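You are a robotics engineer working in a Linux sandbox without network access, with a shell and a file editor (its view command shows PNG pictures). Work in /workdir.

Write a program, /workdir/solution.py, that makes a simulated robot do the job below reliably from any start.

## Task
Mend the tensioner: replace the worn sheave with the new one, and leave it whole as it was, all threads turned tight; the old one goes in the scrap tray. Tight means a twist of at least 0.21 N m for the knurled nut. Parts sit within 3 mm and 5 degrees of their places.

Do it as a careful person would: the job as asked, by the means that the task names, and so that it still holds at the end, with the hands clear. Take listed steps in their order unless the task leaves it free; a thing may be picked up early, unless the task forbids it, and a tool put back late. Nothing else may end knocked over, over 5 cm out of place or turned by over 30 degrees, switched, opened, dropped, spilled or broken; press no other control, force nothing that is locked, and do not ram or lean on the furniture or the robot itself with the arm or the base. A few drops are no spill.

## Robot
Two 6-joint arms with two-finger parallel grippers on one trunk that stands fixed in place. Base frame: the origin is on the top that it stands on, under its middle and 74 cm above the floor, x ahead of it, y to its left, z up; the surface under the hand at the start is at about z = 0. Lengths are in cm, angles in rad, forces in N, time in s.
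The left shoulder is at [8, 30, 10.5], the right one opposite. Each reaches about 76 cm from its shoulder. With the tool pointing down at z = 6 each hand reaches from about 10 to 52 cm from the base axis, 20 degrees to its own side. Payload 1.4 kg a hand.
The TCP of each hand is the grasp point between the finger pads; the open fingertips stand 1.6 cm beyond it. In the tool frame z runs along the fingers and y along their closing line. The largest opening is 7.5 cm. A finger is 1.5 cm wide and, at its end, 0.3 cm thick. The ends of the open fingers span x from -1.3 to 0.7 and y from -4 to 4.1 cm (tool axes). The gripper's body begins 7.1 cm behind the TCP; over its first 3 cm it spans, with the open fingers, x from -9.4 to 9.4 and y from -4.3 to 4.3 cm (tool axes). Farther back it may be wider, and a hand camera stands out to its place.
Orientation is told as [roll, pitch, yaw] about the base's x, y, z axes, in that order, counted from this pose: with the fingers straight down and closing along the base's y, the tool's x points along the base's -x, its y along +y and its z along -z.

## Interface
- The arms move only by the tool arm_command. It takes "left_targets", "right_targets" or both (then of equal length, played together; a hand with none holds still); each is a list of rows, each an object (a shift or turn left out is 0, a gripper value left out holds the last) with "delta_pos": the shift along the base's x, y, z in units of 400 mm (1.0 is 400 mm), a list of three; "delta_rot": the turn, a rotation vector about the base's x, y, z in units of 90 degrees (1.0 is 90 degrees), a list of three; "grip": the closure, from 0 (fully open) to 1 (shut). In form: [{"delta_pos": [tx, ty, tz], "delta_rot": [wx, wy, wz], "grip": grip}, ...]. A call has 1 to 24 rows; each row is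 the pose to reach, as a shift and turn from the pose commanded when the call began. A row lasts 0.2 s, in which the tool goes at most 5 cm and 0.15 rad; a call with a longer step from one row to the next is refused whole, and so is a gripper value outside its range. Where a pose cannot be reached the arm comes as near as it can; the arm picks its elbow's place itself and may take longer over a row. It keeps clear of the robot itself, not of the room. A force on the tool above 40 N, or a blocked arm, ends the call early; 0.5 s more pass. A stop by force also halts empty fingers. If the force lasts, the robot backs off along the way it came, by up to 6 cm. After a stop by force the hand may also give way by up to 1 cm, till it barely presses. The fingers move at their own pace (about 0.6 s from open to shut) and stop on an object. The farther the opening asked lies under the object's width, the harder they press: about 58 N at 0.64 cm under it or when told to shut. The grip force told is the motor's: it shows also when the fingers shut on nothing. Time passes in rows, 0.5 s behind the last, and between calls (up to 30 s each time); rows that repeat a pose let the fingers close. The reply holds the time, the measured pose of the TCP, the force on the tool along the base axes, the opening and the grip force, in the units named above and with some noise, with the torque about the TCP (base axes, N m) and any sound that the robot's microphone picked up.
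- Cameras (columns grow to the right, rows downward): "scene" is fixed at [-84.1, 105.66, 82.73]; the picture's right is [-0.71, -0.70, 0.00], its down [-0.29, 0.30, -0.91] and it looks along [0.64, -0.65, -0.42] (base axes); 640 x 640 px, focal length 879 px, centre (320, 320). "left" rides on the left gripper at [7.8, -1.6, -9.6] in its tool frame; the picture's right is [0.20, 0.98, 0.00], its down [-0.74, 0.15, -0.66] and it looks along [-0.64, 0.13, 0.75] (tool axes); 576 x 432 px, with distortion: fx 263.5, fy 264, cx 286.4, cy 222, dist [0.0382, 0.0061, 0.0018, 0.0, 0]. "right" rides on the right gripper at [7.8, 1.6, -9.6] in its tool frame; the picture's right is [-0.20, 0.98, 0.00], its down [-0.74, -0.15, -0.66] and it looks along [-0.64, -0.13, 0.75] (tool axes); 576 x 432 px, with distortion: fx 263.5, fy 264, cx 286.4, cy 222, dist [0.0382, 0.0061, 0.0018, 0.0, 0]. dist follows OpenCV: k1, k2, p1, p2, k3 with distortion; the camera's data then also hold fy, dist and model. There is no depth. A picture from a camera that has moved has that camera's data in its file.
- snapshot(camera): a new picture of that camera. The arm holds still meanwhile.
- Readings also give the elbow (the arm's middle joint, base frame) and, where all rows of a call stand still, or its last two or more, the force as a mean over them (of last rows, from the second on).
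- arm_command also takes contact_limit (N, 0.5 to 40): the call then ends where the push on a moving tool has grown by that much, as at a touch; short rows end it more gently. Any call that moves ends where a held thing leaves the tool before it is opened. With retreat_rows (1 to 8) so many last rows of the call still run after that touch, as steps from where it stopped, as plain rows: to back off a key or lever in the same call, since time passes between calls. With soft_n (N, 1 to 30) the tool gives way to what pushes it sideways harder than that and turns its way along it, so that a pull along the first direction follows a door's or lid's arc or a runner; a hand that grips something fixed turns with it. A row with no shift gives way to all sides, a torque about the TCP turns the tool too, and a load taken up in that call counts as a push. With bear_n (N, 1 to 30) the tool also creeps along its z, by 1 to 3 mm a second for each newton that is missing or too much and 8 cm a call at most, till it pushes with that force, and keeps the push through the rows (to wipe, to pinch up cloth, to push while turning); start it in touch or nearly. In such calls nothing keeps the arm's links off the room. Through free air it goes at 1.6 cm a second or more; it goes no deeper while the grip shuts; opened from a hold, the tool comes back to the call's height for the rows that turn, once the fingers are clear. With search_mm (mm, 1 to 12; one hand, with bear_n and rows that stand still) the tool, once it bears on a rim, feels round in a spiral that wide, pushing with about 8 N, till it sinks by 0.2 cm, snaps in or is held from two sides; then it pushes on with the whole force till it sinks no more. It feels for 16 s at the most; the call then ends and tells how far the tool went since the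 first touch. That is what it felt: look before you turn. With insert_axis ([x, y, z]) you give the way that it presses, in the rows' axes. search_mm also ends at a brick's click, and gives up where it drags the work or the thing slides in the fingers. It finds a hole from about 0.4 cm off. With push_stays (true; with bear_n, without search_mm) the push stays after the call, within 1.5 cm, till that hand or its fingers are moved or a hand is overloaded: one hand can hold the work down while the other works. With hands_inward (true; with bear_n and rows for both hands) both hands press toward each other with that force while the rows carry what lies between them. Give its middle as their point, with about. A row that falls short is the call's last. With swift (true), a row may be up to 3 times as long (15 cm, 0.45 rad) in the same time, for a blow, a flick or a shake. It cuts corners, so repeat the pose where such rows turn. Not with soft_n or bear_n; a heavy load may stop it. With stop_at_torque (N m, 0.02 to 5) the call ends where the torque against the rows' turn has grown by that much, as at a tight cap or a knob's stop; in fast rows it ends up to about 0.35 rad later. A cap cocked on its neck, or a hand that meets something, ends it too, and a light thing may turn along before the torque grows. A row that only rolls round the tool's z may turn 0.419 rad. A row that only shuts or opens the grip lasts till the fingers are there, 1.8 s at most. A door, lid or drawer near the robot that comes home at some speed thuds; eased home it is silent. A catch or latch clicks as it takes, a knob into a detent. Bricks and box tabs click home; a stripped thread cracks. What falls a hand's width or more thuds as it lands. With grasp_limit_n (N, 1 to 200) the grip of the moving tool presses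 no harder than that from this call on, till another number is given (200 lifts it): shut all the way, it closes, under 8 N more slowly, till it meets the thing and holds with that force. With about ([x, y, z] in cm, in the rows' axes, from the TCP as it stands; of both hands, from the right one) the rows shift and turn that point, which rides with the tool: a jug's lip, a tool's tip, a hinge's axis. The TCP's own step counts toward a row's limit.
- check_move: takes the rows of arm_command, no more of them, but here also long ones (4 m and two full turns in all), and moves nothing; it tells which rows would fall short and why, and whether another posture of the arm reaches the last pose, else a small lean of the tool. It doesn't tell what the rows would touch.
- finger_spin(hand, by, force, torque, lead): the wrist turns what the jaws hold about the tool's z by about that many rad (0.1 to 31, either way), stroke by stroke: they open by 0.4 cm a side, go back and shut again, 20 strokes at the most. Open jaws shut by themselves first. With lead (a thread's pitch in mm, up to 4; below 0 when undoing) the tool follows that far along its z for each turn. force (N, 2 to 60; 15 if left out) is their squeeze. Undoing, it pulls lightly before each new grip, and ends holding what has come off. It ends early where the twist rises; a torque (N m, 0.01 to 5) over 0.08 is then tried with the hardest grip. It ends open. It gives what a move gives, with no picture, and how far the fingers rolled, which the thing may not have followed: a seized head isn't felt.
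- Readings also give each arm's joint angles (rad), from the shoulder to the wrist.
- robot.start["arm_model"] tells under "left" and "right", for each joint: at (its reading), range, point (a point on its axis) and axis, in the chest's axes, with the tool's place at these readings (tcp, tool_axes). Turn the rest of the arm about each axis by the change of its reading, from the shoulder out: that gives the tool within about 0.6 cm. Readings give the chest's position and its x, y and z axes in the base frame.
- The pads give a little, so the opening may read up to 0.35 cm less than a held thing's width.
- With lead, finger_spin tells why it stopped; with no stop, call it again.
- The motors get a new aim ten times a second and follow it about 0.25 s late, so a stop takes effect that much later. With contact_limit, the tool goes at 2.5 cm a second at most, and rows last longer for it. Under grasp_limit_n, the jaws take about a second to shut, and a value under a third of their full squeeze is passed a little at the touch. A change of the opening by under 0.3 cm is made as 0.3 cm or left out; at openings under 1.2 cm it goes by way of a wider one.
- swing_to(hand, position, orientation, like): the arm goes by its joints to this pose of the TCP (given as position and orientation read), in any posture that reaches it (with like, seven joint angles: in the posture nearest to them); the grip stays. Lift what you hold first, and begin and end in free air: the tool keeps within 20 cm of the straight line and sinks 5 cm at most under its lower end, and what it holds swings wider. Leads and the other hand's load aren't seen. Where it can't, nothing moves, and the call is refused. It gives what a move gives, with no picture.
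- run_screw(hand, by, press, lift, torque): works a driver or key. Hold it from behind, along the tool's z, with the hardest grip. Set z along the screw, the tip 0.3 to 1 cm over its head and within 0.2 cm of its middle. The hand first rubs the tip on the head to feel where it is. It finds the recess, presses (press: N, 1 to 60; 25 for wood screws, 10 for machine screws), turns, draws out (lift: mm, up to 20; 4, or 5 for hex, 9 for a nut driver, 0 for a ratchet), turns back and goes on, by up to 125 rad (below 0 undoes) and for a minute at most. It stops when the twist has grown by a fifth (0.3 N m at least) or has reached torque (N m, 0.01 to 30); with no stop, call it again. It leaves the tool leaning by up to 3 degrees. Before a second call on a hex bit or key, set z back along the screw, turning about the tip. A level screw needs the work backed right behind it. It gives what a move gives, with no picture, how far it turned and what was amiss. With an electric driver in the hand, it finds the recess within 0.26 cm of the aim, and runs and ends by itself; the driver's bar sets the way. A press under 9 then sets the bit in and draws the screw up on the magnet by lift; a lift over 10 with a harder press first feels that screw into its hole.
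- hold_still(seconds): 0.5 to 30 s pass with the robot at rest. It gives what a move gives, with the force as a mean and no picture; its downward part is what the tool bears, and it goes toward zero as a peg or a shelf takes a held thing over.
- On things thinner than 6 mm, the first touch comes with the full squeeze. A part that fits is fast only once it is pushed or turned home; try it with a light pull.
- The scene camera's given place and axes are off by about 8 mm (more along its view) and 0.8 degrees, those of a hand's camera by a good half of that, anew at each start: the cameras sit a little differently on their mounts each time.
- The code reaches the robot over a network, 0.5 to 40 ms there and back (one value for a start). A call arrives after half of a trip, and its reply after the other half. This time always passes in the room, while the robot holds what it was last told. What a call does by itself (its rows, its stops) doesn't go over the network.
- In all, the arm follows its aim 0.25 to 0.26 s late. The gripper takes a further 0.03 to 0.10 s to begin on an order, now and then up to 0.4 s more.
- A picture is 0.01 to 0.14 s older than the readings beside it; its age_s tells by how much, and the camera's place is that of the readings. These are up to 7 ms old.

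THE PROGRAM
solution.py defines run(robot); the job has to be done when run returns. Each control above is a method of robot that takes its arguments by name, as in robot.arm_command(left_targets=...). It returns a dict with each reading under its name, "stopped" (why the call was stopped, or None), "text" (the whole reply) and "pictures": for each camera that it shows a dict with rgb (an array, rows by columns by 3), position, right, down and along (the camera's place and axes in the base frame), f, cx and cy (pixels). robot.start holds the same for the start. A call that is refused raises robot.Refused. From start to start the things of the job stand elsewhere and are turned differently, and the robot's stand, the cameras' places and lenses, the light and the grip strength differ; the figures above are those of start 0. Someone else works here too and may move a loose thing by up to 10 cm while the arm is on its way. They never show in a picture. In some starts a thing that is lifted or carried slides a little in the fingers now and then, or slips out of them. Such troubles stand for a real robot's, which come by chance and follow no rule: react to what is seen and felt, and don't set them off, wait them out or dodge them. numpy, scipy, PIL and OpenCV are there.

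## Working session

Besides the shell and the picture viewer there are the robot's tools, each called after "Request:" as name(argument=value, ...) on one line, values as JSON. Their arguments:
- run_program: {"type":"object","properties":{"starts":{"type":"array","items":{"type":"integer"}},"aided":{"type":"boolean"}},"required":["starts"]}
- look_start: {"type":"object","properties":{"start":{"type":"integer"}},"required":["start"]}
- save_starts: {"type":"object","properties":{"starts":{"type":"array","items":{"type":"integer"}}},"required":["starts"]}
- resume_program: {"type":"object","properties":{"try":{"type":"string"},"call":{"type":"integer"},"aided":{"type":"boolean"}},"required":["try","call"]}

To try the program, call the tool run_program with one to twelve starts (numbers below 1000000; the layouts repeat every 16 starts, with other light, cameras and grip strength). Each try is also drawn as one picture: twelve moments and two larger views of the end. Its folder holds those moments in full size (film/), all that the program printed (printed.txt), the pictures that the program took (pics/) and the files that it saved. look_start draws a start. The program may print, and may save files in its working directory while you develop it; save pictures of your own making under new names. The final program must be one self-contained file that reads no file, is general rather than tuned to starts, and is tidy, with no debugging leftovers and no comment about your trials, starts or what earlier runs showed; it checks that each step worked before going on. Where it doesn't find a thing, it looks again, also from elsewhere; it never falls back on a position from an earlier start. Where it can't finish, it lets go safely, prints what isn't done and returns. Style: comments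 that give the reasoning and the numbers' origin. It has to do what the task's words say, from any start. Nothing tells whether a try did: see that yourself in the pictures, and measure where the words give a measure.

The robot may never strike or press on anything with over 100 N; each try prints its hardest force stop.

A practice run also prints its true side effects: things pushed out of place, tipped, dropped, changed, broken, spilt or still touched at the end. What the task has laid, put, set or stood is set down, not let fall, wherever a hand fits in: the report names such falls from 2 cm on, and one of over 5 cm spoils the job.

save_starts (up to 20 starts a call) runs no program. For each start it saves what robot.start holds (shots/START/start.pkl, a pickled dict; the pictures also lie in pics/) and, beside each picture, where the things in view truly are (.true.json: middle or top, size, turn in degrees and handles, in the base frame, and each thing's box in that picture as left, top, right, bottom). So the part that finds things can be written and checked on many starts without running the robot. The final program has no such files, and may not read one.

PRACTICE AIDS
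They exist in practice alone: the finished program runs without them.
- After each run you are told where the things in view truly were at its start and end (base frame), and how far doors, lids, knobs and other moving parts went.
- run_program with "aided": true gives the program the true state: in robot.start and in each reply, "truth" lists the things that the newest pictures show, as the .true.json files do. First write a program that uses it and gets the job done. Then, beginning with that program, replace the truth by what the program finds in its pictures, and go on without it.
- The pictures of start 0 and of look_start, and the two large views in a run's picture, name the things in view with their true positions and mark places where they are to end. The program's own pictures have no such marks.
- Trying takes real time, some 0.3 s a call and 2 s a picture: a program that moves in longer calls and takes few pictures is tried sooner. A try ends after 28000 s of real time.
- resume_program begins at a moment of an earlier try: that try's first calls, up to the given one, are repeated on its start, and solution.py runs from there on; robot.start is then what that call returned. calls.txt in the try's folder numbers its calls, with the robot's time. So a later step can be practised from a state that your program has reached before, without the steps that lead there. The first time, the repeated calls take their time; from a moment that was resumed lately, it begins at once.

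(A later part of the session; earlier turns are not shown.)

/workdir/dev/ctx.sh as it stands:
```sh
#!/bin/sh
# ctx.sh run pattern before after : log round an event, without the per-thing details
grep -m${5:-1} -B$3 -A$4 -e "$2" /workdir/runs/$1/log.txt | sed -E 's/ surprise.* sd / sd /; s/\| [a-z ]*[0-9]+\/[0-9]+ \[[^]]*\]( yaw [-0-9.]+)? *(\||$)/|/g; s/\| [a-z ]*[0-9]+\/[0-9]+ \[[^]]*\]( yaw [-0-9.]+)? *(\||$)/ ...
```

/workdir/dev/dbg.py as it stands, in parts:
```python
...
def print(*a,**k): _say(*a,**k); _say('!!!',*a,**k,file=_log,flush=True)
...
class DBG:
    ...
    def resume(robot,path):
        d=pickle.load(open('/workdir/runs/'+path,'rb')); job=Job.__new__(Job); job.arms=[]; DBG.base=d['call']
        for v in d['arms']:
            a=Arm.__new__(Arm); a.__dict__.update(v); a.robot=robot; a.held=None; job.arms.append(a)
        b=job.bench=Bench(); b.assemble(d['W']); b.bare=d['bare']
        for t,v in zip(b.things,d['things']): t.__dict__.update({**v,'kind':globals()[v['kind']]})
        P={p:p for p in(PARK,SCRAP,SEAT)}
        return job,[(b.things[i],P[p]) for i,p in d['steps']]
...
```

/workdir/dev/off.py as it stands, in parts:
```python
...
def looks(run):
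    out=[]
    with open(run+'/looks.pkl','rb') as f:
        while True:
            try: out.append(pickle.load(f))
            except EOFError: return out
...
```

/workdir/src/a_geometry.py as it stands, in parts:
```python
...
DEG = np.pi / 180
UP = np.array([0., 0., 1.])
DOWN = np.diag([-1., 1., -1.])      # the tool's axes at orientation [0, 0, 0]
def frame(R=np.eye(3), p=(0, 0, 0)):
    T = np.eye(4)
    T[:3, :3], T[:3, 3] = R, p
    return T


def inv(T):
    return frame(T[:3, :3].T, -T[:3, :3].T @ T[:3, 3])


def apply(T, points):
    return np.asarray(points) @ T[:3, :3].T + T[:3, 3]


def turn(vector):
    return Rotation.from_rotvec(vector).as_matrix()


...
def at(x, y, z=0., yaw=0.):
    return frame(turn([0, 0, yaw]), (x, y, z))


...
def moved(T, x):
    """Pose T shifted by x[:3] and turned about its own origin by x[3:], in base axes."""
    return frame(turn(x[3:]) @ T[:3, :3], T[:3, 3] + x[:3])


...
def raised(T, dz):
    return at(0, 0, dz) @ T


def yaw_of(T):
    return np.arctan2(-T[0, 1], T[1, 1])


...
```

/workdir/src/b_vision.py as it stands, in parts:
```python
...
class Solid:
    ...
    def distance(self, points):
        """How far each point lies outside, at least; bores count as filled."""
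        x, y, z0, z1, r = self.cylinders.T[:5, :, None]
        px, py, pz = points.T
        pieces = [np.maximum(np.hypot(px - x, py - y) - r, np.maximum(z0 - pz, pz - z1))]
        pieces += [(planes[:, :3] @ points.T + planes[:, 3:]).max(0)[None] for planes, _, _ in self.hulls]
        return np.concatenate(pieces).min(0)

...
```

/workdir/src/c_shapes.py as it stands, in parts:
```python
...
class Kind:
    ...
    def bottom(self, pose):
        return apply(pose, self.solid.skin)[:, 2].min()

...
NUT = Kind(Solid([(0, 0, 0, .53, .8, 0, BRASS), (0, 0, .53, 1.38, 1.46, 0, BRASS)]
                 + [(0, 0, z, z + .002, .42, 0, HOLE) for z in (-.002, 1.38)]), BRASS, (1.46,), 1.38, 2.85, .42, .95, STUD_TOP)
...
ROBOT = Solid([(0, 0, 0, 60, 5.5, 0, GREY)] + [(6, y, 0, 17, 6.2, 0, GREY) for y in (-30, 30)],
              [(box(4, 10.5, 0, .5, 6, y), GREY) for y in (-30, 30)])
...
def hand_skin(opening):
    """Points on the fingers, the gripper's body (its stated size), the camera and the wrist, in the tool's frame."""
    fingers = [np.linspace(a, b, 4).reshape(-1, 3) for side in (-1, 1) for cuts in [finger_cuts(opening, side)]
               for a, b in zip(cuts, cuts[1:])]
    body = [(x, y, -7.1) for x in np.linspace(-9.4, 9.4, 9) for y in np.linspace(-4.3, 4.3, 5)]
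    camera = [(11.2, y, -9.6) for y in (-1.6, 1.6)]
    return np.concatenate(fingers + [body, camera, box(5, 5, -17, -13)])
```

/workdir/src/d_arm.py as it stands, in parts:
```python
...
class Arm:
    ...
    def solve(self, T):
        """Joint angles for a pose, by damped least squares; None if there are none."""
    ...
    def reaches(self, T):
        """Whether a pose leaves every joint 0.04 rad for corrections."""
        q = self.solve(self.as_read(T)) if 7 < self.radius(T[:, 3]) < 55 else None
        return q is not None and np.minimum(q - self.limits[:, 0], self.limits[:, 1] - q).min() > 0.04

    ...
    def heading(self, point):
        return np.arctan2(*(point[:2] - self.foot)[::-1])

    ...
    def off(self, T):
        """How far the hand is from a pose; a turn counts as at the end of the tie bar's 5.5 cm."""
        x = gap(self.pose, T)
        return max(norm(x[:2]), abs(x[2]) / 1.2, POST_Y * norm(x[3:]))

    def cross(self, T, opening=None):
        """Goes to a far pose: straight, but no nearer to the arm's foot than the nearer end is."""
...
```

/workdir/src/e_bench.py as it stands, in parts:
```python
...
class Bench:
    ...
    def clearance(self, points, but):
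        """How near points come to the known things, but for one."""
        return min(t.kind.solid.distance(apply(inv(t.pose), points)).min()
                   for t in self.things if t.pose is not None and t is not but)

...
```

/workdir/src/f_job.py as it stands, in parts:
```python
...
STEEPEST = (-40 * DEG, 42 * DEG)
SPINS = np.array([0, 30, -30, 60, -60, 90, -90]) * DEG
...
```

```bash
cd /workdir; W=260 sh dev/ctx.sh 035_start40009 "out of reach" 22 8; echo; W=260 sh dev/ctx.sh 035_start40006 "out of reach" 16 4
```

```text
 spot right nut [32.01 -8.49 2.19] -> [31.99 -8.64 1.95] yaw 48 tilt 93 5/6
 spot right nut [32.99 -7.51 2.19] -> [32.94 -7.47 2.04] yaw 46 tilt 94 5/7
 spot right nut [ 21.5 -10. 3.5] -> [ 25.34 -10.11 1.86] yaw -0 tilt 26 33/67
 spot right nut [ 21.5 -10. 4.88] -> [24.28 -9.95 3.64] yaw 177 tilt 148 35/68
 spot right nut [ 21.79 -10. 3.56] -> [ 25.21 -10.29 2.07] yaw -6 tilt 34 43/71
 spot right nut [21.01 -9.51 4.19] -> [24.23 -9.72 2.96] yaw -45 tilt 108 36/66
 spot right nut [ 20.81 -10. 4.19] -> [ 24.25 -10.17 3.1 ] yaw 3 tilt 120 36/67
 spot right nut [ 21.01 -10.49 4.19] -> [ 24.06 -10.56 3. ] yaw 44 tilt 106 29/67
 spot right nut [ 21.99 -10.49 4.19] -> [ 25.49 -10.62 2.58] yaw -25 tilt 77 36/69
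 spot right nut [ 22.19 -10. 4.19] -> [ 26.01 -10.03 2.68] yaw 6 tilt 93 42/66
 spot right nut [21.99 -9.51 4.19] -> [25.42 -9.62 2.54] yaw 22 tilt 74 32/70
 [691] t=1056.4 r pos [ 24.26 -10.16 3.2 ] spin -41 lag [0.12 0.13 0.1 ] [ 0.2 -0.5 -0.2] F [-0.4 0.7 0.9] w 2.7 50.8 
 [692] t=1060.9 r pos [ 24.23 -10.19 14.05] spin -41 lag [-0.03 -0.02 -0.24] [-0.2 -0. -0.2] F [-1.2 -1.6 -5. ] w 2.7 51.4 
 truth: knurled nut [24.7, -10.9, 13.4] y98.0 t90
 look 180 [693] r pos [ 24.32 -10.25 13.95] sd 0.03 318/364 | right nut 28/44 [ 24.23 -10.27 13.33] ax [56.9 6.4] in [ 0.37 -0.01 0.51] 
 [694] t=1064.1 r pos [17.95 -8.18 13.96] spin 0 lag [-0.01 -0.13 -0.16] [-0.2 0.2 -0.5] F [-2.7 -1.3 -4.4] w 2.7 50.9 
 [695] t=1065.8 r pos [17.95 -8.32 7.95] spin 0 lag [-0. -0.27 0.03] [-0.2 0.2 -0.4] F [-1.4 1.7 0.2] w 2.7 51.3 
 truth: knurled nut [18.1, -8.7, 7.4] y123.0 t77
 look 181 [696] r pos [17.93 -8.35 7.9 ] sd 0.03 283/333 | right nut 14/28 [17.92 -8.39 7.29] ax [27.1 48.7] in [ 0.43 -0.01 0.43]
 [697] t=1067.3 r pos [17.99 -7.85 5.95] spin 0 lag [ 0.04 -0.08 0.06] [-0.2 0.1 -0.1] F [1.2 0.9 1.7] w 2.7 50.9 
 truth: knurled nut [18.2, -8.3, 5.5] y122.0 t76
 look 182 [698] r pos [18.02 -7.91 5.97] sd 0.03 266/349 | right nut 20/38 [18.04 -7.92 5.35] ax [26.6 48.8] in [ 0.41 -0.02 0.46]
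 [699] t=1068.8 r pos [17.89 -7.99 4.43] spin 0 lag [-0.01 -0.04 1.37] [-0.2 -0. 0.2] F [-0.1 0. 0.2] w 2.7 51.3 ["right hand out of reach, approached as far as the arm can: row 4 (row 4: the arm would meet the robot's body; short by 0.8 cm and 0.0 rad)"]
!!! Trying again: the right arm stopped: out of reach.
 [700] t=1071.0 r pos [17.86 -8. 13.85] spin 0 lag [-0.03 -0. -0.27] [ 0.2 -0.1 0.2] F [-0.5 -0.8 -3.7] w 2.7 51.2 
 [701] t=1071.9 r pos [17.91 -8.03 13.85] spin 0 lag [-0.06 0.02 -0.27] [0.2 0. 0. ] F [ 0.3 -0.2 -2.7] w 2.7 50.5 
 [702] t=1073.6 r pos [17.95 -8.21 8.04] spin 0 lag [-0.01 -0.16 0.13] [ 0.1 0.1 -0.3] F [0.1 1.2 1.3] w 2.7 50.8 
 truth: knurled nut [18.1, -8.5, 7.6] y122.0 t76
 look 183 [703] r pos [17.92 -8.16 8.01] sd 0.03 289/350 | right nut 17/41 [17.93 -8.17 7.4 ] ax [26.8 48.6] in [ 0.42 -0.02 0.45]
 spot right nut [-0.03 -0.01 0.51] -> [ 0.51 -0.01 0.51] yaw 1 tilt 69 20/42
 spot right nut [ 0.77 -0.01 0.51] -> [ 0.42 -0.03 0.23] yaw 0 tilt 54 20/44

 spot right upper spacer [ 29. -22.54 1.96] -> [ 28.96 -22.68 1.47] yaw -177 tilt 103 26/33
 spot right upper spacer [ 29. -22.31 3.54] -> [ 28.99 -22.93 0.96] yaw -0 tilt 39 39/58
 spot right upper spacer [ 29. -22.04 3.96] -> [ 28.97 -22.42 2.19] yaw -176 tilt 100 23/40
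 spot right upper spacer [ 29.5 -21.04 6.86] -> [ 29.26 -21.25 6.08] yaw 0 tilt 85 32/62
 spot right upper spacer [ 29.17 -21.83 6.86] -> [ 29.22 -22.32 5.64] yaw 91 tilt 92 30/60
 [413] t=814.7 r pos [ 28.96 -23.8 2.84] spin -93 lag [ 0.12 -0.01 0.1 ] [ 0.2 -0.4 -0. ] F [ 1.2 -0.4 -0.6] w 2.48 55.9 
 [414] t=819.6 r pos [ 29.05 -23.77 14.73] spin -93 lag [ 0.08 0.01 -0.16] [-0.1 0.1 -0. ] F [-0.6 0.7 -1.4] w 2.48 55.5 
 truth: shaft spacer [28.0, -22.4, 13.0] y-117.0 t38
 look 113 [415] r pos [ 29.02 -23.66 14.7 ] sd 0.04 184/186 | right upper spacer 44/44 [ 29.09 -22.92 12.78] ax [ 2.5 -35.5] in [0.06 0. 2.06]
 [416] t=823.5 r pos [ 15.32 -47.68 14.17] spin 31 lag [0.01 0.11 0.05] [ 0.3 0.2 -0.2] F [ 3.4 -1.5 1.3] w 2.48 55.8 
 [417] t=825.2 r pos [ 15.45 -47.72 8.01] spin 31 lag [-0.01 -0.02 0.06] [0.4 0.4 0. ] F [ 0.4 -1.3 0.9] w 2.48 55.8 
 truth: shaft spacer [13.1, -46.0, 6.3] y-68.0 t0
 look 114 [418] r pos [ 15.36 -47.8 8.12] sd 0.1 0/0 | right upper spacer 45/45 [ 15.95 -48.13 6.11] ax [-0.3 -0.2] in [0.02 0. 2.12]
 [419] t=826.9 r pos [ 15.38 -47.56 6.02] spin 31 lag [-0.1 0.08 0.06] [0.6 0. 0. ] F [ 0. -0.4 0.9] w 2.48 56.1 
 truth: shaft spacer [13.0, -45.8, 4.1] y-68.0 t0
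 look 115 [420] r pos [ 15.32 -47.59 5.97] sd 0.09 0/0 | right upper spacer 47/47 [ 15.95 -47.95 3.93] ax [-0.7 0.2] in [-0.02 -0. 2.16]
 [421] t=828.2 r pos [ 15.56 -47.69 4.68] spin 31 lag [ 0.02 -0.01 1.45] [ 0.3 -0.8 0.2] F [-1.6 -0.3 1. ] w 2.48 55.5 ["right hand out of reach, approached as far as the arm can: row 3 (row 3: the arm would meet the robot's body; short by 0.6 cm and 0.0 rad)"
!!! Trying again: the right arm stopped: out of reach.
 [422] t=830.5 r pos [ 15.62 -47.59 13.89] spin 31 lag [ 0.05 0.09 -0.36] [-0.4 0.2 -0.1] F [-0.5 0.3 -0.9] w 2.48 55.2 
 [423] t=832.2 r pos [ 17.5 -47.09 13.93] spin 0 lag [-0.1 0.37 -0.28] [0.5 0.3 0.3] F [-0.2 0.6 -1. ] w 2.48 55.7 
 [424] t=833.9 r pos [ 17.65 -47.53 8.12] spin 0 lag [ 0.04 -0.11 0.08] [ 0.1 -0. -0.1] F [ 0.7 -1.9 1.1] w 2.48 55.7 
```

```bash
cd /workdir; python - <<'E'
import pickle,numpy as np
s=pickle.load(open('shots/0/start.pkl','rb'))
m=s['arm_model']['right']
for k,v in m.items(): print(k,np.round(v,3).tolist())
E
ls runs/035_start40009; grep -n "out of reach" runs/035_start40009/calls.txt | head -3
```

```text
at [0.007, 0.463, 0.0, 1.276, 1.442, 1.566, 0.016]
range [[-2.583, 3.019], [-1.536, 2.059], [0.0, 0.0], [0.035, 3.054], [-1.536, 1.536], [0.035, 3.107], [-2.059, 2.059]]
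point [[6.0, -30.0, -4.09], [8.0, -29.98, 0.0], [8.0, -29.98, 0.0], [19.78, -29.9, 23.63], [44.94, -29.72, 25.45], [48.6, -29.7, 17.9], [44.52, -29.71, 14.53]]
axis [[0.0, 0.0, 1.0], [-0.007, 1.0, 0.0], [0.0, 0.0, 0.0], [-0.007, 1.0, 0.0], [-0.007, 1.0, 0.0], [-0.999, -0.007, 0.039], [-0.039, 0.005, -0.999]]
calls.txt
ck_127.pkl
ck_229.pkl
ck_257.pkl
ck_305.pkl
ck_333.pkl
ck_35.pkl
ck_452.pkl
ck_495.pkl
ck_528.pkl
ck_635.pkl
film
film.png
fit
log.txt
looks.pkl
pics
printed.txt
solution.pyTraceback (most recent call last):
  File "<stdin>", line 4, in <module>
    return _wrapfunc(a, 'round', decimals=decimals, out=out)
    return _wrapit(obj, method, *args, **kwds)
    result = getattr(arr, method)(*args, **kwds)
numpy._core._exceptions._UFuncOutputCastingError: Cannot cast ufunc 'multiply' output from dtype('float64') to dtype('bool') with casting rule 'same_kind'
```

```bash
cd /workdir; grep -n "DROP left nut" runs/035_start40000/log.txt; awk '/DROP left nut/{f=1} f' runs/035_start40000/log.txt | grep -v "^  spot" | sed -E 's/ surprise.* sd / sd /; s/ lag .* w / w /; s/ +/ /g' | cut -c1-200 | sed -n 1,90p
```

```text
1808:DROP left nut [26.21 18.84 12.5 ] 17
DROP left nut [26.21 18.84 12.5 ] 17
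 [546] t=813.4 l pos [25.39 16.67 14.36] spin 7 w 3.7 0.0 ['heard: thud']
 [547] t=814.3 l pos [25.43 16.67 14.4 ] spin 7 w 0.0 44.2 
!!! Trying again: dropped on purpose.
 [548] t=815.9 l pos [19.47 21.17 15.13] spin 1 w 7.46 0.1 
 truth: knurled nut [39.4, 37.0, 1.4] y82.0 t90
 look 151 [549] l pos [19.47 21.15 15.1 ] sd 0.05 214/219 | scrap tray 21/28 [ 20.86 -21.55 -0. ] yaw 12.9 | worn sheave 8/9 [ 22.58 -22.57 0.4 ]
 [550] t=824.3 l pos [19.47 21.33 15.08] spin 0 w 7.46 0.0 
 look 152 [551] l pos [19.45 21.29 15.07] sd 0.05 212/217 | scrap tray 20/30 [ 20.64 -21.69 -0. ] yaw 15.9 | worn sheave 6/9 [ 22.6 -22.7 0.4]
 [552] t=832.6 l pos [25.79 17.05 15.04] spin 0 w 7.46 0.0 
 look 153 [553] l pos [25.76 17.05 15.04] sd 0.04 306/314 | scrap tray 11/16 [ 20.63 -21.73 -0. ] yaw 16.8
 [554] t=837.4 l pos [26. 39.22 15.02] spin 0 w 7.46 0.0 
 [555] t=841.8 r pos [19.01 0.21 15.04] spin -1 w 7.5 0.1 
 look 154 [556] r pos [19.02 0.26 15.02] sd 0.04 303/309
 [557] t=848.1 r pos [19.05 0.28 15.04] spin 0 w 7.5 0.0 
 look 155 [558] r pos [19.01 0.31 15.03] sd 0.04 302/307
 [559] t=852.4 r pos [19.02 0.27 15.05] spin 0 w 7.5 0.1 
 look 156 [560] r pos [19.01 0.31 15.02] sd 0.04 299/308
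 [561] t=858.6 r pos [ 12.17 -14.9 14.89] spin 0 w 7.5 0.1 
 look 157 [562] r pos [ 12.22 -14.94 14.91] sd 0.05 169/185 | scrap tray 46/106 [ 20.41 -21.47 -0. ] yaw 17.0 | right nut 36/37 [ 13.93 -10.07 -0. ] | worn sheave 94/98 [ 22.6 -22.19 0.4 ]
 [563] t=873.7 r pos [ 20.06 -22.52 15.03] spin 0 w 7.5 0.0 
 look 158 [564] r pos [ 20.16 -22.53 15.01] sd 0.07 137/144 | scrap tray 49/104 [ 20.4 -21.49 -0. ] yaw 16.9 | right nut 36/36 [ 13.93 -10.02 -0. ] | worn sheave 96/103 [ 22.52 -22.17 0.4 ]
 [565] t=888.4 r pos [ 21.48 -33.29 15.02] spin 0 w 7.5 0.1 
 look 159 [566] r pos [ 21.48 -33.26 14.97] sd 0.11 0/0 | scrap tray 29/68 [ 20.47 -21.89 0. ] yaw 16.7 | worn sheave 69/73 [ 22.4 -22.01 0.4 ]
 [567] t=903.3 r pos [ 16.17 -42.06 14.95] spin 0 w 7.5 0.1 
 look 160 [568] r pos [ 16.12 -42.07 14.91] sd 0.14 0/0
 [569] t=912.2 r pos [ 32.23 -39.89 14.97] spin 0 w 7.5 0.0 
 look 161 [570] r pos [ 32.24 -39.91 14.94] sd 0.13 0/0
 [571] t=920.5 r pos [ 27.79 -38.05 14.98] spin 0 w 7.5 0.0 
 look 162 [572] r pos [ 27.76 -38.05 14.97] sd 0.12 0/0 | scrap tray 9/17 [ 20.82 -22.2 0. ] yaw 15.8 | left nut 13/22 [ 44.37 -46.68 0.54] tilt 43
 drag [4. 0. 0.] 20.0 0.0
 [573] t=926.5 r pos [ 44.2 -46.38 13.98] spin 0 w 0.0 44.1 
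 [574] t=927.9 r pos [ 44.35 -46.5 10.14] spin 0 w 0.0 44.6 
 look 163 [575] r pos [ 44.3 -46.48 10.11] sd 0.15 0/0 | left nut 21/38 [ 44.68 -47.01 0.68] tilt 50
 [576] t=937.0 r pos [ 45.12 -46.87 6.58] spin 1 w 0.0 44.0 
 look 164 [577] r pos [ 45.08 -46.93 6.58] sd 0.15 0/0 | left nut 20/47 [ 44.93 -47.06 0.39] tilt 49
!!! Trying again: the left nut is not where it was.
 [578] t=947.2 r pos [ 45.13 -46.9 13.89] spin 1 w 0.0 44.3 
 [579] t=948.9 r pos [ 36.49 -43.36 14.76] spin 0 w 7.5 0.0 
 look 165 [580] r pos [ 36.48 -43.37 14.72] sd 0.13 0/0
 [581] t=956.8 r pos [ 31.55 -41.3 14.94] spin 0 w 7.5 0.0 
 look 166 [582] r pos [ 31.55 -41.35 14.93] sd 0.12 0/0 | left nut 6/7 [ 45.95 -40.12 0.22] tilt 51
 [583] t=959.0 r pos [ 46.29 -40.12 14.01] spin 2 w 4.4 0.1 
 [584] t=960.7 r pos [ 46.42 -40.18 7.43] spin 3 w 4.4 0.0 
 look 167 [585] r pos [ 46.37 -40.19 7.41] sd 0.14 0/0 | left nut 27/44 [ 46.25 -40.15 0.12] tilt 53
 [586] t=969.1 r pos [ 46.66 -40.13 4.03] spin 3 w 4.4 0.1 
 [587] t=970.0 r pos [ 46.8 -40.26 3.46] spin 3 w 4.4 0.1 
 look 168 [588] r pos [ 46.76 -40.3 3.49] sd 0.13 0/0 | left nut 33/54 [ 46.6 -40.01 -0.31] tilt 52
 [589] t=977.5 r pos [ 47.12 -40.11 3.38] spin 2 w 4.4 0.2 
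 [590] t=978.4 r pos [ 47.1 -40.02 3.07] spin 2 w 4.4 0.0 
 look 169 [591] r pos [ 47.06 -40.01 3.07] sd 0.13 0/0 | left nut 20/51 [ 47.14 -40.4 -0.97] tilt 49
!!! Trying again: the left nut is not where it was.
 [592] t=987.1 r pos [ 47.07 -40.03 13.69] spin 2 w 4.4 0.0 
 [593] t=988.8 r pos [ 38.26 -38. 14.91] spin 1 w 7.5 0.0 
 look 170 [594] r pos [ 38.27 -38.04 14.86] sd 0.12 0/0
 [595] t=998.4 r pos [ 33.09 -36.65 14.98] spin 0 w 7.5 0.1 
 look 171 [596] r pos [ 33.07 -36.65 14.97] sd 0.11 0/0 | left nut 15/24 [ 46.45 -37.33 0.2 ] tilt 48
 [597] t=1005.1 r pos [ 46.63 -37.43 13.95] spin 0 w 4.4 0.0 
 [598] t=1006.8 r pos [ 46.86 -37.33 7.41] spin 0 w 4.4 0.0 
 look 172 [599] r pos [ 46.82 -37.34 7.41] sd 0.13 0/0 | left nut 27/44 [ 46.7 -37.48 0.06] tilt 52
 [600] t=1016.6 r pos [ 47.15 -37.46 3.81] spin 1 w 4.4 0.0 
 [601] t=1017.5 r pos [ 47.28 -37.52 3.61] spin 1 w 4.4 0.0 
 look 173 [602] r pos [ 47.25 -37.54 3.59] sd 0.13 0/0 | left nut 32/53 [ 47.05 -37.52 -0.31] tilt 51
 [603] t=1026.5 r pos [ 47.42 -37.66 3.15] spin 1 w 4.4 0.0 
 look 174 [604] r pos [ 47.4 -37.69 3.12] sd 0.12 0/0 | left nut 31/52 [ 47.27 -37.49 -0.61] tilt 47
 [605] t=1034.2 r pos [ 47.56 -37.68 2.46] spin 1 w 4.4 0.2 
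 [606] t=1035.1 r pos [ 47.64 -37.56 2.79] spin 1 w 4.4 0.0 
 look 175 [607] r pos [ 47.61 -37.55 2.81] sd 0.12 0/0 | left nut 29/51 [ 47.99 -37.87 -1.19] tilt 44
 [608] t=1043.2 r pos [ 48.32 -37.73 2.45] spin 1 w 4.4 0.1 
 [609] t=1044.1 r pos [ 48.33 -37.8 2.38] spin 1 w 4.4 0.0 
 look 176 [610] r pos [ 48.33 -37.84 2.38] sd 0.12 0/0 | left nut 29/50 [ 48.24 -37.86 -1.42] tilt 43
 [611] t=1053.1 r pos [ 48.33 -37.82 2.12] spin 1 w 4.39 0.0 
 [612] t=1054.4 r pos [ 48.36 -37.77 2.07] spin 1 w 4.39 0.1 
 [613] t=1055.3 r pos [ 48.4 -37.72 2.1 ] spin 1 w 4.39 0.0 
 [614] t=1056.2 r pos [ 48.42 -37.78 2.12] spin 1 w 4.4 0.1 
 truth: repair clipboard [58.1, -43.0, 0.6] y-99.0 t0
 look 177 [615] r pos [ 48.39 -37.79 2.1 ] sd 0.12 0/0 | left nut 30/51 [ 48.76 -37.91 -1.95] tilt 40
 [616] t=1063.5 r pos [ 48.48 -37.74 2.08] spin 0 w 4.4 0.1 
 [617] t=1064.5 r pos [ 49.86 -37.98 2.1 ] spin 0 w 4.4 0.0 
 [618] t=1065.4 r pos [ 49.9 -38.02 2.09] spin 0 w 4.4 0.0 
 [619] t=1066.3 r pos [ 49.96 -37.99 2.12] spin 0 w 4.4 0.0 
 truth: repair clipboard [59.7, -43.4, 0.6] y-99.0 t0
 look 178 [620] r pos [ 49.95 -37.99 2.08] sd 0.13 0/0 | left nut 0/58 [ 48.76 -37.91 -1.95] tilt 40
!!! Trying again: the left nut is not where it was.
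 [621] t=1074.3 r pos [ 49.92 -38. 13.85] spin 1 w 4.4 0.0 
 [622] t=1076.2 r pos [ 38.56 -35.92 14.82] spin 0 w 7.5 0.0 
 truth: repair clipboard [59.8, -43.4, 0.6] y-99.0 t0
 look 179 [623] r pos [ 38.57 -35.94 14.8 ] sd 0.11 0/0
 [624] t=1082.2 r pos [ 33.08 -34.92 15.02] spin 0 w 7.5 0.0 
 look 180 [625] r pos [ 33.09 -34.89 14.99] sd 0.11 0/0
```

```bash
cd /workdir; cat > dev/after.sh <<'E'
#!/bin/sh
# after.sh run pattern nth from to : compact log after the nth match
awk -v p="$2" -v n=$3 '$0~p{c++} c>=n' /workdir/runs/$1/log.txt | grep -v "^  spot" | sed -E 's/ surprise.* sd / sd /; s/ lag .* w / w /; s/ +/ /g; s/ sd [0-9.]+//; s/ t=[0-9.]+//' | python3 -c "
import sys,re
k=sys.argv[1]
for l in sys.stdin:
    p=l.rstrip().split(' | '); print(' | '.join([p[0]]+[q for q in p[1:] if k in q])[:190])
" "$6" | sed -n $4,$5p
E
sh dev/after.sh 035_start40002 "DROP right upper spacer" 1 1 70 spacer; sh dev/after.sh 035_start40001 DROP 1 1 30 nut
```

```text
DROP right upper spacer [ 30.48 -21.6 12.37] 9
 [322] r pos [ 29.91 -23.8 14.3 ] spin 4 w 3.54 0.1 ['heard: thud']
 [323] r pos [ 29.91 -23.81 14.3 ] spin 4 w 0.0 38.6
!!! Trying again: dropped on purpose.
 [324] r pos [ 22.93 -25.44 14.79] spin 0 w 7.48 0.1
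 truth: shaft spacer [33.3, -18.3, 0.5] y-99.0 t0
 look 89 [325] r pos [ 22.97 -25.53 14.77] 170/180
 [326] r pos [ 27.31 -24.27 15.19] spin 0 w 7.48 0.1
 look 90 [327] r pos [ 27.29 -24.22 15.16] 212/218 | right upper spacer 33/35 [ 33.55 -18.53 0.75] tilt 3
 [328] r pos [ 34.17 -18.86 13.78] spin 91 w 4.29 0.1
 [329] r pos [ 34.06 -18.55 8.16] spin 91 w 4.29 0.2
 look 91 [330] r pos [ 34.03 -18.46 8.11] 190/211 | right upper spacer 49/55 [ 34.1 -18.46 0.19] tilt 2
!!! Trying again: the right upper spacer is not where it was.
 [331] r pos [ 34.05 -18.48 13.63] spin 90 w 4.29 0.2
 [332] r pos [ 34.02 -18.22 13.65] spin -50 w 4.29 0.1
 [333] r pos [ 34.26 -18.35 13.72] spin -97 w 4.29 0.1
 [334] r pos [ 33.99 -18.42 7.61] spin -97 w 4.29 0.0
 look 92 [335] r pos [ 33.88 -18.49 7.61] 161/164 | right upper spacer 14/34 [ 33.98 -18. 0.61] tilt 82
!!! Trying again: the right upper spacer is not where it was.
 [336] r pos [ 34.05 -18.48 13.51] spin -97 w 4.29 0.1
 [337] r pos [ 33.96 -18.57 13.61] spin 44 w 4.29 0.1
 [338] r pos [ 34.16 -18.41 13.75] spin 90 w 4.29 0.0
 [339] r pos [ 34.1 -18.32 8.58] spin 91 w 4.29 0.0
 look 93 [340] r pos [ 34.15 -18.13 8.6 ] 202/220 | right upper spacer 52/56 [ 34.09 -18.46 0.23] tilt 3
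!!! Trying again: the right upper spacer is not where it was.
 [341] r pos [ 34.13 -18.14 13.61] spin 91 w 4.29 0.1
 [342] r pos [ 34.08 -18.23 13.48] spin -40 w 4.29 0.1
 [343] r pos [ 33.97 -18.5 13.79] spin -94 w 4.29 0.2
 [344] r pos [ 33.99 -18.7 7.74] spin -94 w 4.29 0.1
 look 94 [345] r pos [ 33.94 -18.76 7.67] 185/186 | right upper spacer 28/54 [ 33.98 -17.98 0.66] tilt 34
!!! Trying again: the right upper spacer is not where it was.
 [346] r pos [ 33.98 -18.88 13.54] spin -94 w 4.29 0.1
 [347] r pos [ 33.85 -18.75 13.55] spin 36 w 4.29 0.1
 [348] r pos [ 34.18 -18.55 13.76] spin 90 w 4.29 0.1
 [349] r pos [ 34.01 -18.62 8.28] spin 91 w 4.29 0.0
 look 95 [350] r pos [ 34.05 -18.48 8.31] 195/218 | right upper spacer 51/53 [ 34.08 -18.44 0.18] tilt 2
 [351] r pos [ 34. -18.85 4.3 ] spin 92 w 4.29 0.1
 look 96 [352] r pos [ 34.03 -18.79 4.36] 87/93 | right upper spacer 35/62 [ 34.11 -18.48 0.21] tilt 2
 [353] r pos [ 34.32 -18.68 3.27] spin 91 w 4.29 0.5
 [354] r pos [ 34.41 -18.62 3.22] spin 92 w 4.31 1.4
 [355] r pos [ 34.29 -18.65 3.21] spin 92 w 4.31 1.8
 [356] r pos [ 34.23 -18.72 3.25] spin 92 w 4.31 1.5
 look 97 [357] r pos [ 34.27 -18.64 3.3 ] 82/87 | right upper spacer 36/64 [ 34.11 -18.43 0.13] tilt 2
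 [358] r pos [ 34.04 -18.95 3.55] spin 93 w 4.33 2.4
 [359] r pos [ 34.11 -18.99 3.65] spin 93 w 4.33 2.4
 [360] r pos [ 34.12 -18.97 3.65] spin 93 w 4.33 2.6
 [361] r pos [ 34.16 -18.91 3.57] spin 93 w 4.33 2.5
 look 98 [362] r pos [ 34.18 -18.88 3.54] 76/79 | right upper spacer 36/63 [ 34.09 -18.43 0.14] tilt 2
 [363] r pos [ 34.12 -18.85 3.38] spin 93 w 4.33 2.4
 [364] r pos [ 34.12 -18.84 3.37] spin 93 w 4.33 2.6
 [365] r pos [ 34.12 -18.85 3.37] spin 93 w 4.33 2.1
 [366] r pos [ 34.11 -18.85 3.37] spin 93 w 4.33 2.0
 look 99 [367] r pos [ 34.12 -18.74 3.36] 77/80 | right upper spacer 38/64 [ 34.08 -18.44 0.12] tilt 3
 [368] r pos [ 33.99 -18.64 3.13] spin 92 w 4.33 2.4
 [369] r pos [ 34.02 -18.63 3.13] spin 92 w 4.33 2.4
 [370] r pos [ 34.05 -18.74 3.24] spin 92 w 4.33 2.9
 [371] r pos [ 34.04 -18.74 3.24] spin 92 w 4.33 3.2
 look 100 [372] r pos [ 34.02 -18.64 3.24] 78/83 | right upper spacer 39/64 [ 34.08 -18.43 0.11] tilt 2
!!! Trying again: the hand does not get to its place.
 [373] r pos [ 33.87 -18.71 13.58] spin 92 w 4.29 0.0
 [374] r pos [ 34.01 -18.75 13.63] spin 90 w 4.29 0.1
 [375] r pos [ 34.24 -18.87 8.44] spin 91 w 4.29 0.1
 look 101 [376] r pos [ 34.19 -18.7 8.35] 179/197 | right upper spacer 51/55 [ 34.08 -18.46 0.19] tilt 2
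 [377] r pos [ 34.2 -18.76 4.46] spin 91 w 4.29 0.0
 look 102 [378] r pos [ 34.2 -18.71 4.48] 97/102 | right upper spacer 56/64 [ 34.08 -18.46 0.15] tilt 1
 [379] r pos [ 34.26 -19.03 1.95] spin 91 w 4.29 0.0
 [380] r pos [ 34.27 -18.87 1.96] spin 91 w 4.29 0.1
 look 103 [381] r pos [ 34.35 -18.88 1.95] 56/66 | right upper spacer 41/66 [ 34.08 -18.45 0.11] tilt 1
 [382] r pos [ 34.23 -18.77 1.93] spin 90 w 4.29 0.0
 look 104 [383] r pos [ 34.24 -18.69 1.92] 56/72 | right upper spacer 36/66 [ 34.06 -18.38 0.06] tilt 0
DROP right nut [ 30.21 -10.43 11.92] 3
 [125] r pos [ 28.22 -10.59 14.03] spin 86 w 3.68 0.1
 [126] r pos [ 28.17 -10.57 14.06] spin 86 w 0.0 43.9
!!! Trying again: dropped on purpose.
 [127] r pos [ 22.07 -15.4 14.81] spin 0 w 7.5 0.0
 truth: knurled nut [14.9, -17.6, 0.7] y-20.0 t180; scrap tray [24.0, -25.9, 1.6] y-91.0 t0
 look 37 [128] r pos [ 22.02 -15.4 14.76] 260/280
 [129] r pos [ 18.12 -19.15 15.12] spin 0 w 7.5 0.1
 look 38 [130] r pos [ 18.1 -19.16 15.21] 215/229
 [131] r pos [ 21.34 -16.2 14.91] spin -1 w 7.5 0.1
 look 39 [132] r pos [ 21.23 -16.15 14.87] 258/273 | right nut 21/21 [ 15.42 -18.49 -0.36] tilt 14
 [133] r pos [ 25.99 -39.42 14.89] spin 0 w 7.5 0.2
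 [134] l pos [ 17.02 -11.2 13.87] spin -19 w 4.39 0.1
 [135] l pos [ 15.83 -17.65 13.84] spin -31 w 4.39 0.0
 [136] l pos [ 15.88 -17.63 7.15] spin -31 w 4.39 0.0
 look 40 [137] l pos [ 16.03 -17.63 7.17] 41/47 | right nut 40/50 [ 15.45 -18.37 -0.5 ] tilt 2
!!! Trying again: the right nut is not where it was.
 [138] l pos [ 16.13 -17.6 13.98] spin -32 w 4.39 0.2
 [139] l pos [27.8 33.78 14.78] spin 0 w 4.39 0.1
 [140] l pos [26. 39.41 14.74] spin -1 w 4.39 0.0
 [141] r pos [ 15.58 -18.27 13.72] spin 60 w 4.39 0.0
 [142] r pos [ 15.51 -18.41 7.9 ] spin 60 w 4.39 0.1
 look 41 [143] r pos [ 15.48 -18.44 7.93] 133/148 | right nut 44/45 [ 15.56 -18.21 1.33] tilt 180
 [144] r pos [ 15.73 -18.21 3.84] spin 61 w 4.39 0.1
 look 42 [145] r pos [ 15.58 -18.27 3.85] 96/107 | right nut 52/55 [ 15.56 -18.25 1.43] tilt 179
 [146] r pos [ 15.76 -18.28 1.84] spin 60 w 4.39 0.0
 [147] r pos [ 15.56 -18.41 1.66] spin 60 w 4.39 0.1
 [148] r pos [ 15.56 -18.36 1.74] spin 60 w 4.39 0.1
 truth: shaft spacer [30.5, 0.5, 4.7] y-90.0 t0
 look 43 [149] r pos [ 15.39 -18.39 1.79] 70/72 | right nut 57/63 [ 15.5 -18.2 1.37] tilt 180
```

```bash
cd /workdir; for n in 91 93; do awk -v n=$n '$0~"^  look "n" "{f=1; print substr($0,1,60); next} f&&/^  spot/{print} f&&!/^  spot/{exit}' runs/035_start40002/log.txt | sed -E 's/.*-> //' | sort -t' ' -k1 | awk '{print}' | awk -F'[ /]' '{print $(NF-1)-($NF-$(NF-1))/2, $0}' | sort -rn | head -6; echo; done; awk '$0~"^  look 40 "{f=1; next} f&&/^  spot/{print} f&&!/^  spot/{exit}' runs/035_start40001/log.txt | sed -E 's/.*-> //' | awk -F'[ /]' '{print $(NF-1)-($NF-$(NF-1))/2, $0}' | sort -rn | head -6; ls runs/035_start40002/fit | sed -n '92,104p'; cat dev/mont.py dev/off.py
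```

```text
48 [ 34.13 -18.55   0.34] yaw -1 tilt 3 51/57
48 [ 34.12 -18.53   0.31] yaw -0 tilt 3 51/57
48 [ 34.01 -18.13   0.57] yaw 7 tilt 70 51/57
48 [ 33.99 -18.06   0.46] yaw 7 tilt 70 51/57
47 [ 34.04 -18.23   0.73] yaw 7 tilt 71 50/56
46.5 [ 34.12 -18.55   0.34] yaw -0 tilt 3 50/57

50.5 [ 33.99 -18.1    0.51] yaw -45 tilt 64 52/55
50 [ 34.15 -18.65   0.55] yaw -0 tilt 5 52/56
49 [ 34.14 -18.61   0.49] yaw -1 tilt 4 51/55
49 [ 34.13 -18.62   0.5 ] yaw 0 tilt 4 51/55
49 [ 34.12 -18.59   0.45] yaw -0 tilt 3 51/55
49 [ 34.11 -18.54   0.36] yaw 0 tilt 3 51/55

49 [ 15.52 -18.21   1.58] yaw 180 tilt 179 49/49
49 [ 15.5  -18.28   1.5 ] yaw 180 tilt 179 49/49
47.5 [ 15.49 -18.32   1.44] yaw -180 tilt 179 48/49
45.5 [ 15.59 -17.99   1.87] yaw 180 tilt 177 47/50
36 [ 15.56 -18.03  -0.2 ] yaw 1 tilt 3 41/51
36 [ 15.54 -18.02  -0.19] yaw -0 tilt 4 41/51
091_r330.jpg
092_r335.jpg
093_r340.jpg
094_r345.jpg
095_r350.jpg
096_r352.jpg
097_r357.jpg
098_r362.jpg
099_r367.jpg
100_r372.jpg
101_r376.jpg
102_r378.jpg
103_r381.jpg
import sys,glob,os
from PIL import Image, ImageDraw
def mont(files,out,cols=3,scale=1.0,crop=None,rot=False):
    ims=[]
    for f in files:
        im=Image.open(f).convert('RGB')
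        if crop: im=im.crop(crop)
        if rot: im=im.rotate(180)
        if scale!=1: im=im.resize((int(im.width*scale),int(im.height*scale)),Image.LANCZOS)
        ImageDraw.Draw(im).text((3,3),os.path.basename(f),fill=(255,0,255))
        ims.append(im)
    w=max(i.width for i in ims);h=max(i.height for i in ims)
    W=Image.new('RGB',(w*cols,h*((len(ims)+cols-1)//cols)))
    for i,im in enumerate(ims): W.paste(im,((i%cols)*w,(i//cols)*h))
    W.save(out)
if __name__=='__main__':
    import argparse
    a=argparse.ArgumentParser(); a.add_argument('files',nargs='+'); a.add_argument('-o',default='pics/m.png'); a.add_argument('-c',type=int,default=3); a.add_argument('-s',type=float,default=1); a.add_argument('--crop',type=int,nargs=4); a.add_argument('-r',action='store_true')
    a=a.parse_args(); mont(a.files,a.o,a.c,a.s,a.crop,a.r)
import pickle,glob,sys,os,json
_cwd=os.getcwd(); os.chdir('/tmp')
exec(''.join(open('/workdir/'+f).read() for f in ['src/a_geometry.py','dev/dbg.py','src/b_vision.py','src/c_shapes.py','src/d_arm.py','src/e_bench.py','src/f_job.py']))
os.chdir(_cwd); print=_say
@lru_cache(None)
def shots(run): return sorted((f[:-4] for f in glob.glob(run+'/pics/*.png') if not os.path.basename(f).startswith('000')),key=lambda f:int(os.path.basename(f).split('_')[0]))
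def picture(run,shot):
    b=shots(run)[shot]; d=json.load(open(b+'.json')); d['rgb']=cv2.imread(b+'.png')[:,:,::-1]; return d
def looks(run):
    out=[]
    with open(run+'/looks.pkl','rb') as f:
        while True:
            try: out.append(pickle.load(f))
            except EOFError: return out
def view_of(run,L): return View(picture(run,L['shot']))
def bodies_of(L,key='pose'):
    return [Body(globals()[t['kind']].solid,t[key],t['held'],t['spread'],t['mounted'] or t['spread'] is not None) for t in L['things']]+[Body(s,np.eye(4),True,used=False) for s in hand_solids(round(L['opening'],1))]
```

```bash
cd /workdir; r=runs/035_start40002/fit; python dev/mont.py $r/091* $r/092* $r/096* $r/099* -c 2 -s 0.7 -o pics/m.png
```

```text
(no output)
```

View /workdir/pics/m.png

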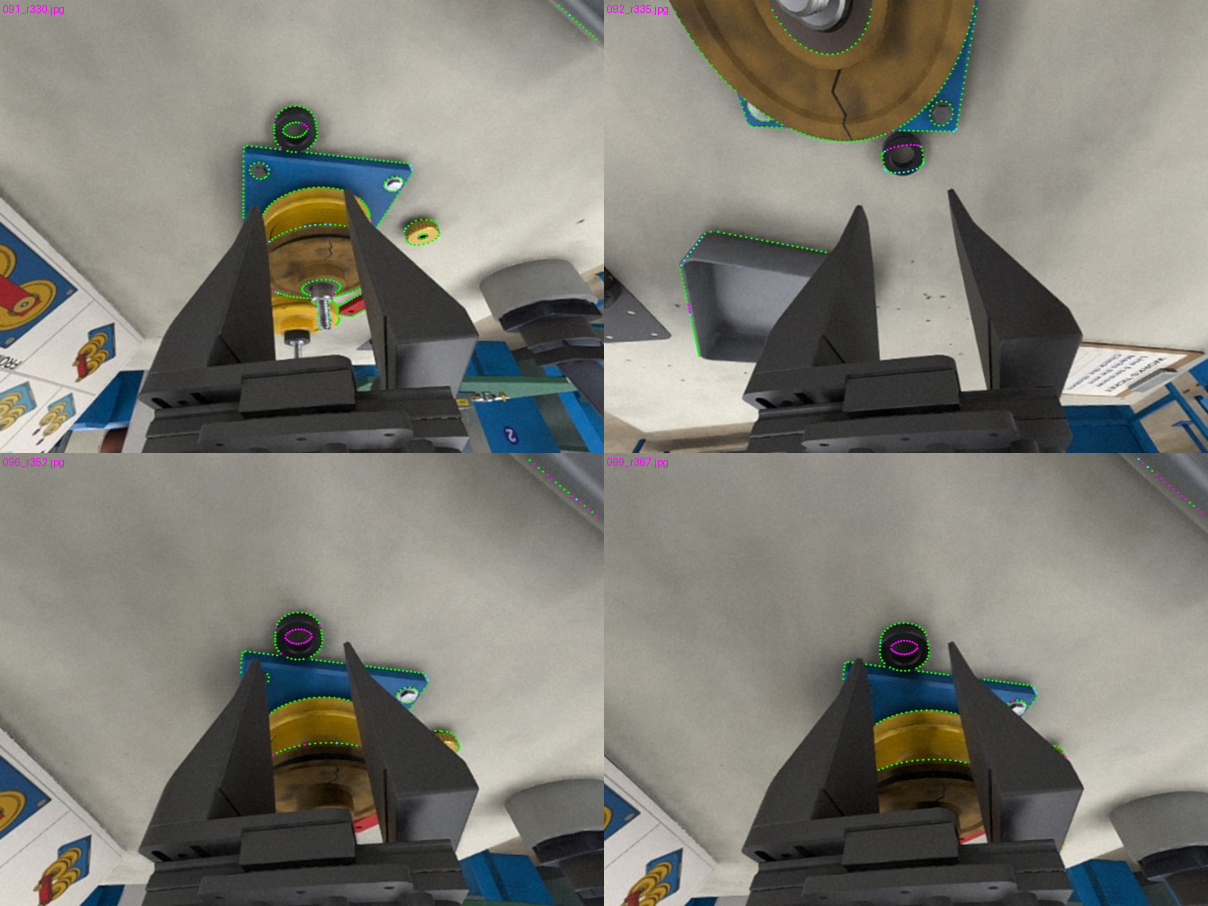

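```bash
cd /workdir; sh dev/after.sh 035_start40001 DROP 1 30 42 nut; cat > /tmp/t1.py <<'E'
exec(open('/workdir/dev/off.py').read())
job,steps=DBG.resume(None,'035_start40001/ck_35.pkl')
b=job.bench; arm=job.arms[0]; nut=b.nuts[0]
L=looks('/workdir/runs/035_start40001')[-1]
t=[t for t in L['things'] if t['name']=='right nut'][0]
nut.pose=t['pose']; nut.mounted=False; arm.held=nut
grip=inv(nut.pose); print(grip)
closing, fingers = grip[:3, 1], grip[:3, 2]
lean = np.arctan2(fingers @ np.cross(closing, UP), -fingers[2]); print(lean/DEG)
attitude = frame(turn((lean - np.clip(lean, *STEEPEST)) * closing))
attitude[2, 3] = -NUT.bottom(attitude); print(attitude, attitude@grip)
for x,y in [(20,-5),(25,-45),(32,-40)]:
    pose=at(x,y)@attitude
    straight = arm.heading(pose[:, 3]) - yaw_of(pose @ grip)
    for yaw in straight+SPINS:
        hand=moved(pose, np.r_[0, 0, 0, yaw * UP])@grip
        pts=apply(hand,hand_skin(4.4))
        print(x,y,arm.reaches(hand),arm.reaches(raised(hand,12.2)),ROBOT.distance(pts).min().round(1),round(b.clearance(pts,nut),1),arm.solve(hand))
E
python /tmp/t1.py
```

```text
 look 43 [149] r pos [ 15.39 -18.39 1.79] 70/72 | right nut 57/63 [ 15.5 -18.2 1.37] tilt 180
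 [150] r pos [ 15.55 -18.18 1.75] spin 59 w 4.39 0.1
 look 44 [151] r pos [ 15.44 -18.23 1.76] 70/74 | right nut 54/64 [ 15.51 -18.19 1.37] tilt 180
 [152] r pos [ 15.49 -18.22 1.71] spin 59 w 2.85 57.8
 [153] r pos [ 15.55 -18.23 13.71] spin 59 w 2.85 59.1
 truth: knurled nut [14.8, -17.6, 12.7] y-19.0 t180
 look 45 [154] r pos [ 15.46 -18.22 13.69] 281/308 | right nut 39/44 [ 15.44 -18.17 13.31] ax [0.1 0.1] in [-0.04 -0. 0.37]
!!! Trying again: there is no room for the right nut.
!!! Trying again: there is no room for the right nut.
!!! Trying again: there is no room for the right nut.
!!! Trying again: there is no room for the right nut.
!!! Trying again: there is no room for the right nut.
!!! Trying again: there is no room for the right nut.Traceback (most recent call last):
  File "/tmp/t1.py", line 2, in <module>
    job,steps=DBG.resume(None,'035_start40001/ck_35.pkl')
              ~~~~~~~~~~^^^^^^^^^^^^^^^^^^^^^^^^^^^^^^^^^
  File "<string>", line 155, in resume
FileNotFoundError: [Errno 2] No such file or directory: '/workdir/runs/035_start40001/ck_35.pkl'
```

```bash
cd /workdir; ls runs/035_start40001/*.pkl; sed -i "s/ck_35.pkl/$(basename $(ls runs/035_start40001/ck_*|head -1))/" /tmp/t1.py; python /tmp/t1.py
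```

```text
runs/035_start40001/ck_45.pkl
runs/035_start40001/looks.pkl
[[ 1.    0.   -0.    0.04]
 [ 0.    1.    0.    0.  ]
 [ 0.   -0.    1.   -0.37]
 [ 0.    0.    0.    1.  ]]
-179.81062225822106
[[-0.76 -0.   -0.65  0.  ]
 [ 0.    1.   -0.    0.  ]
 [ 0.65 -0.   -0.76  2.  ]
 [ 0.    0.    0.    1.  ]] [[-0.77  0.   -0.64  0.21]
 [ 0.    1.   -0.    0.  ]
 [ 0.64 -0.   -0.77  2.31]
 [ 0.    0.    0.    1.  ]]
20 -5 False False 10.3 -0.4 [1.06 0.96 1.16 1.72 1.57 0.  ]
20 -5 False False 9.4 1.1 [ 1.23  0.9   1.28  1.63  1.79 -0.27]
20 -5 False False 10.4 -0.0 [0.89 0.9  1.28 1.64 1.35 0.28]
20 -5 True False 4.1 1.9 [ 1.39  0.72  1.57  1.41  2.01 -0.59]
20 -5 True False 11.2 -0.7 [0.73 0.73 1.57 1.41 1.14 0.59]
20 -5 True False -0.6 2.3 [ 1.52  0.48  1.96  1.06  2.18 -0.99]
20 -5 True False 10.0 -0.2 [0.6  0.48 1.96 1.06 0.96 1.  ]
25 -45 False False 11.9 8.1 [-0.67  0.79  1.49  1.56  1.57  0.  ]
25 -45 False False 13.3 5.2 [-0.47  0.74  1.58  1.5   1.78 -0.26]
25 -45 True False 11.5 9.1 [-0.86  0.74  1.57  1.5   1.36  0.26]
25 -45 True False 12.8 2.6 [-0.29  0.59  1.81  1.32  1.98 -0.55]
25 -45 True False 9.9 9.1 [-1.04  0.59  1.8   1.32  1.16  0.55]
25 -45 True False 11.8 0.0 [-0.14  0.37  2.13  1.04  2.16 -0.91]
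25 -45 True False 7.6 8.3 [-1.2   0.37  2.13  1.04  0.98  0.92]
32 -40 False False 18.2 2.5 [-0.37  0.93  1.23  1.69  1.57  0.  ]
32 -40 False False 17.5 2.1 [-0.19  0.87  1.34  1.61  1.79 -0.27]
32 -40 False False 17.1 2.9 [-0.54  0.87  1.33  1.61  1.35  0.27]
32 -40 True False 16.7 2.0 [-0.03  0.7   1.62  1.39  2.   -0.58]
32 -40 True False 16.7 4.1 [-0.71  0.7   1.62  1.39  1.14  0.58]
32 -40 True False 17.1 -0.2 [ 0.11  0.46  1.99  1.05  2.18 -0.98]
32 -40 True False 12.0 4.4 [-0.84  0.46  1.99  1.06  0.96  0.98]
```

```bash
cd /workdir; cat > /tmp/t2.py <<'E'
exec(open('/workdir/dev/off.py').read())
job,steps=DBG.resume(None,'035_start40001/ck_45.pkl')
arm=job.arms[0]
for spin in (0,30,60,90):
  for r in (18,25,32,40):
    out=[]
    for z in (2,4.5,8,14):
        ok=[l for l in range(-60,61,5) if arm.reaches(at(6+r,-30,z,spin*DEG)@frame(turn([0,-l*DEG,0])@DOWN))]
        out.append((min(ok),max(ok)) if ok else None)
    print(spin,r,out)
E
python /tmp/t2.py
```

```text
0 18 [(-45, 50), (-40, 55), (-25, 60), (-5, 60)]
0 25 [(-30, 55), (-25, 60), (-20, 60), (-5, 60)]
0 32 [(-20, 60), (-15, 60), (-10, 60), (0, 60)]
0 40 [(-10, 60), (-5, 60), (0, 60), (10, 60)]
30 18 [(-50, 60), (-40, 60), (-30, 60), (-5, 60)]
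30 25 [(-35, 60), (-30, 60), (-20, 60), (-5, 60)]
30 32 [(-25, 60), (-20, 60), (-15, 60), (0, 60)]
30 40 [(-10, 60), (-5, 60), (0, 60), (10, 60)]
60 18 [(-60, 60), (-55, 60), (-40, 60), (-10, 50)]
60 25 [(-50, 60), (-45, 60), (-35, 60), (-10, 60)]
60 32 [(-35, 60), (-30, 60), (-25, 60), (-5, 60)]
60 40 [(-20, 60), (-15, 60), (-10, 60), (10, 60)]
90 18 [(-60, 40), (-60, 40), (-60, 40), (-20, 20)]
90 25 [(-60, 45), (-60, 45), (-60, 45), (-35, 30)]
90 32 [(-60, 50), (-60, 50), (-55, 50), (-30, 30)]
90 40 [(-60, 55), (-55, 55), (-45, 50), None]
```

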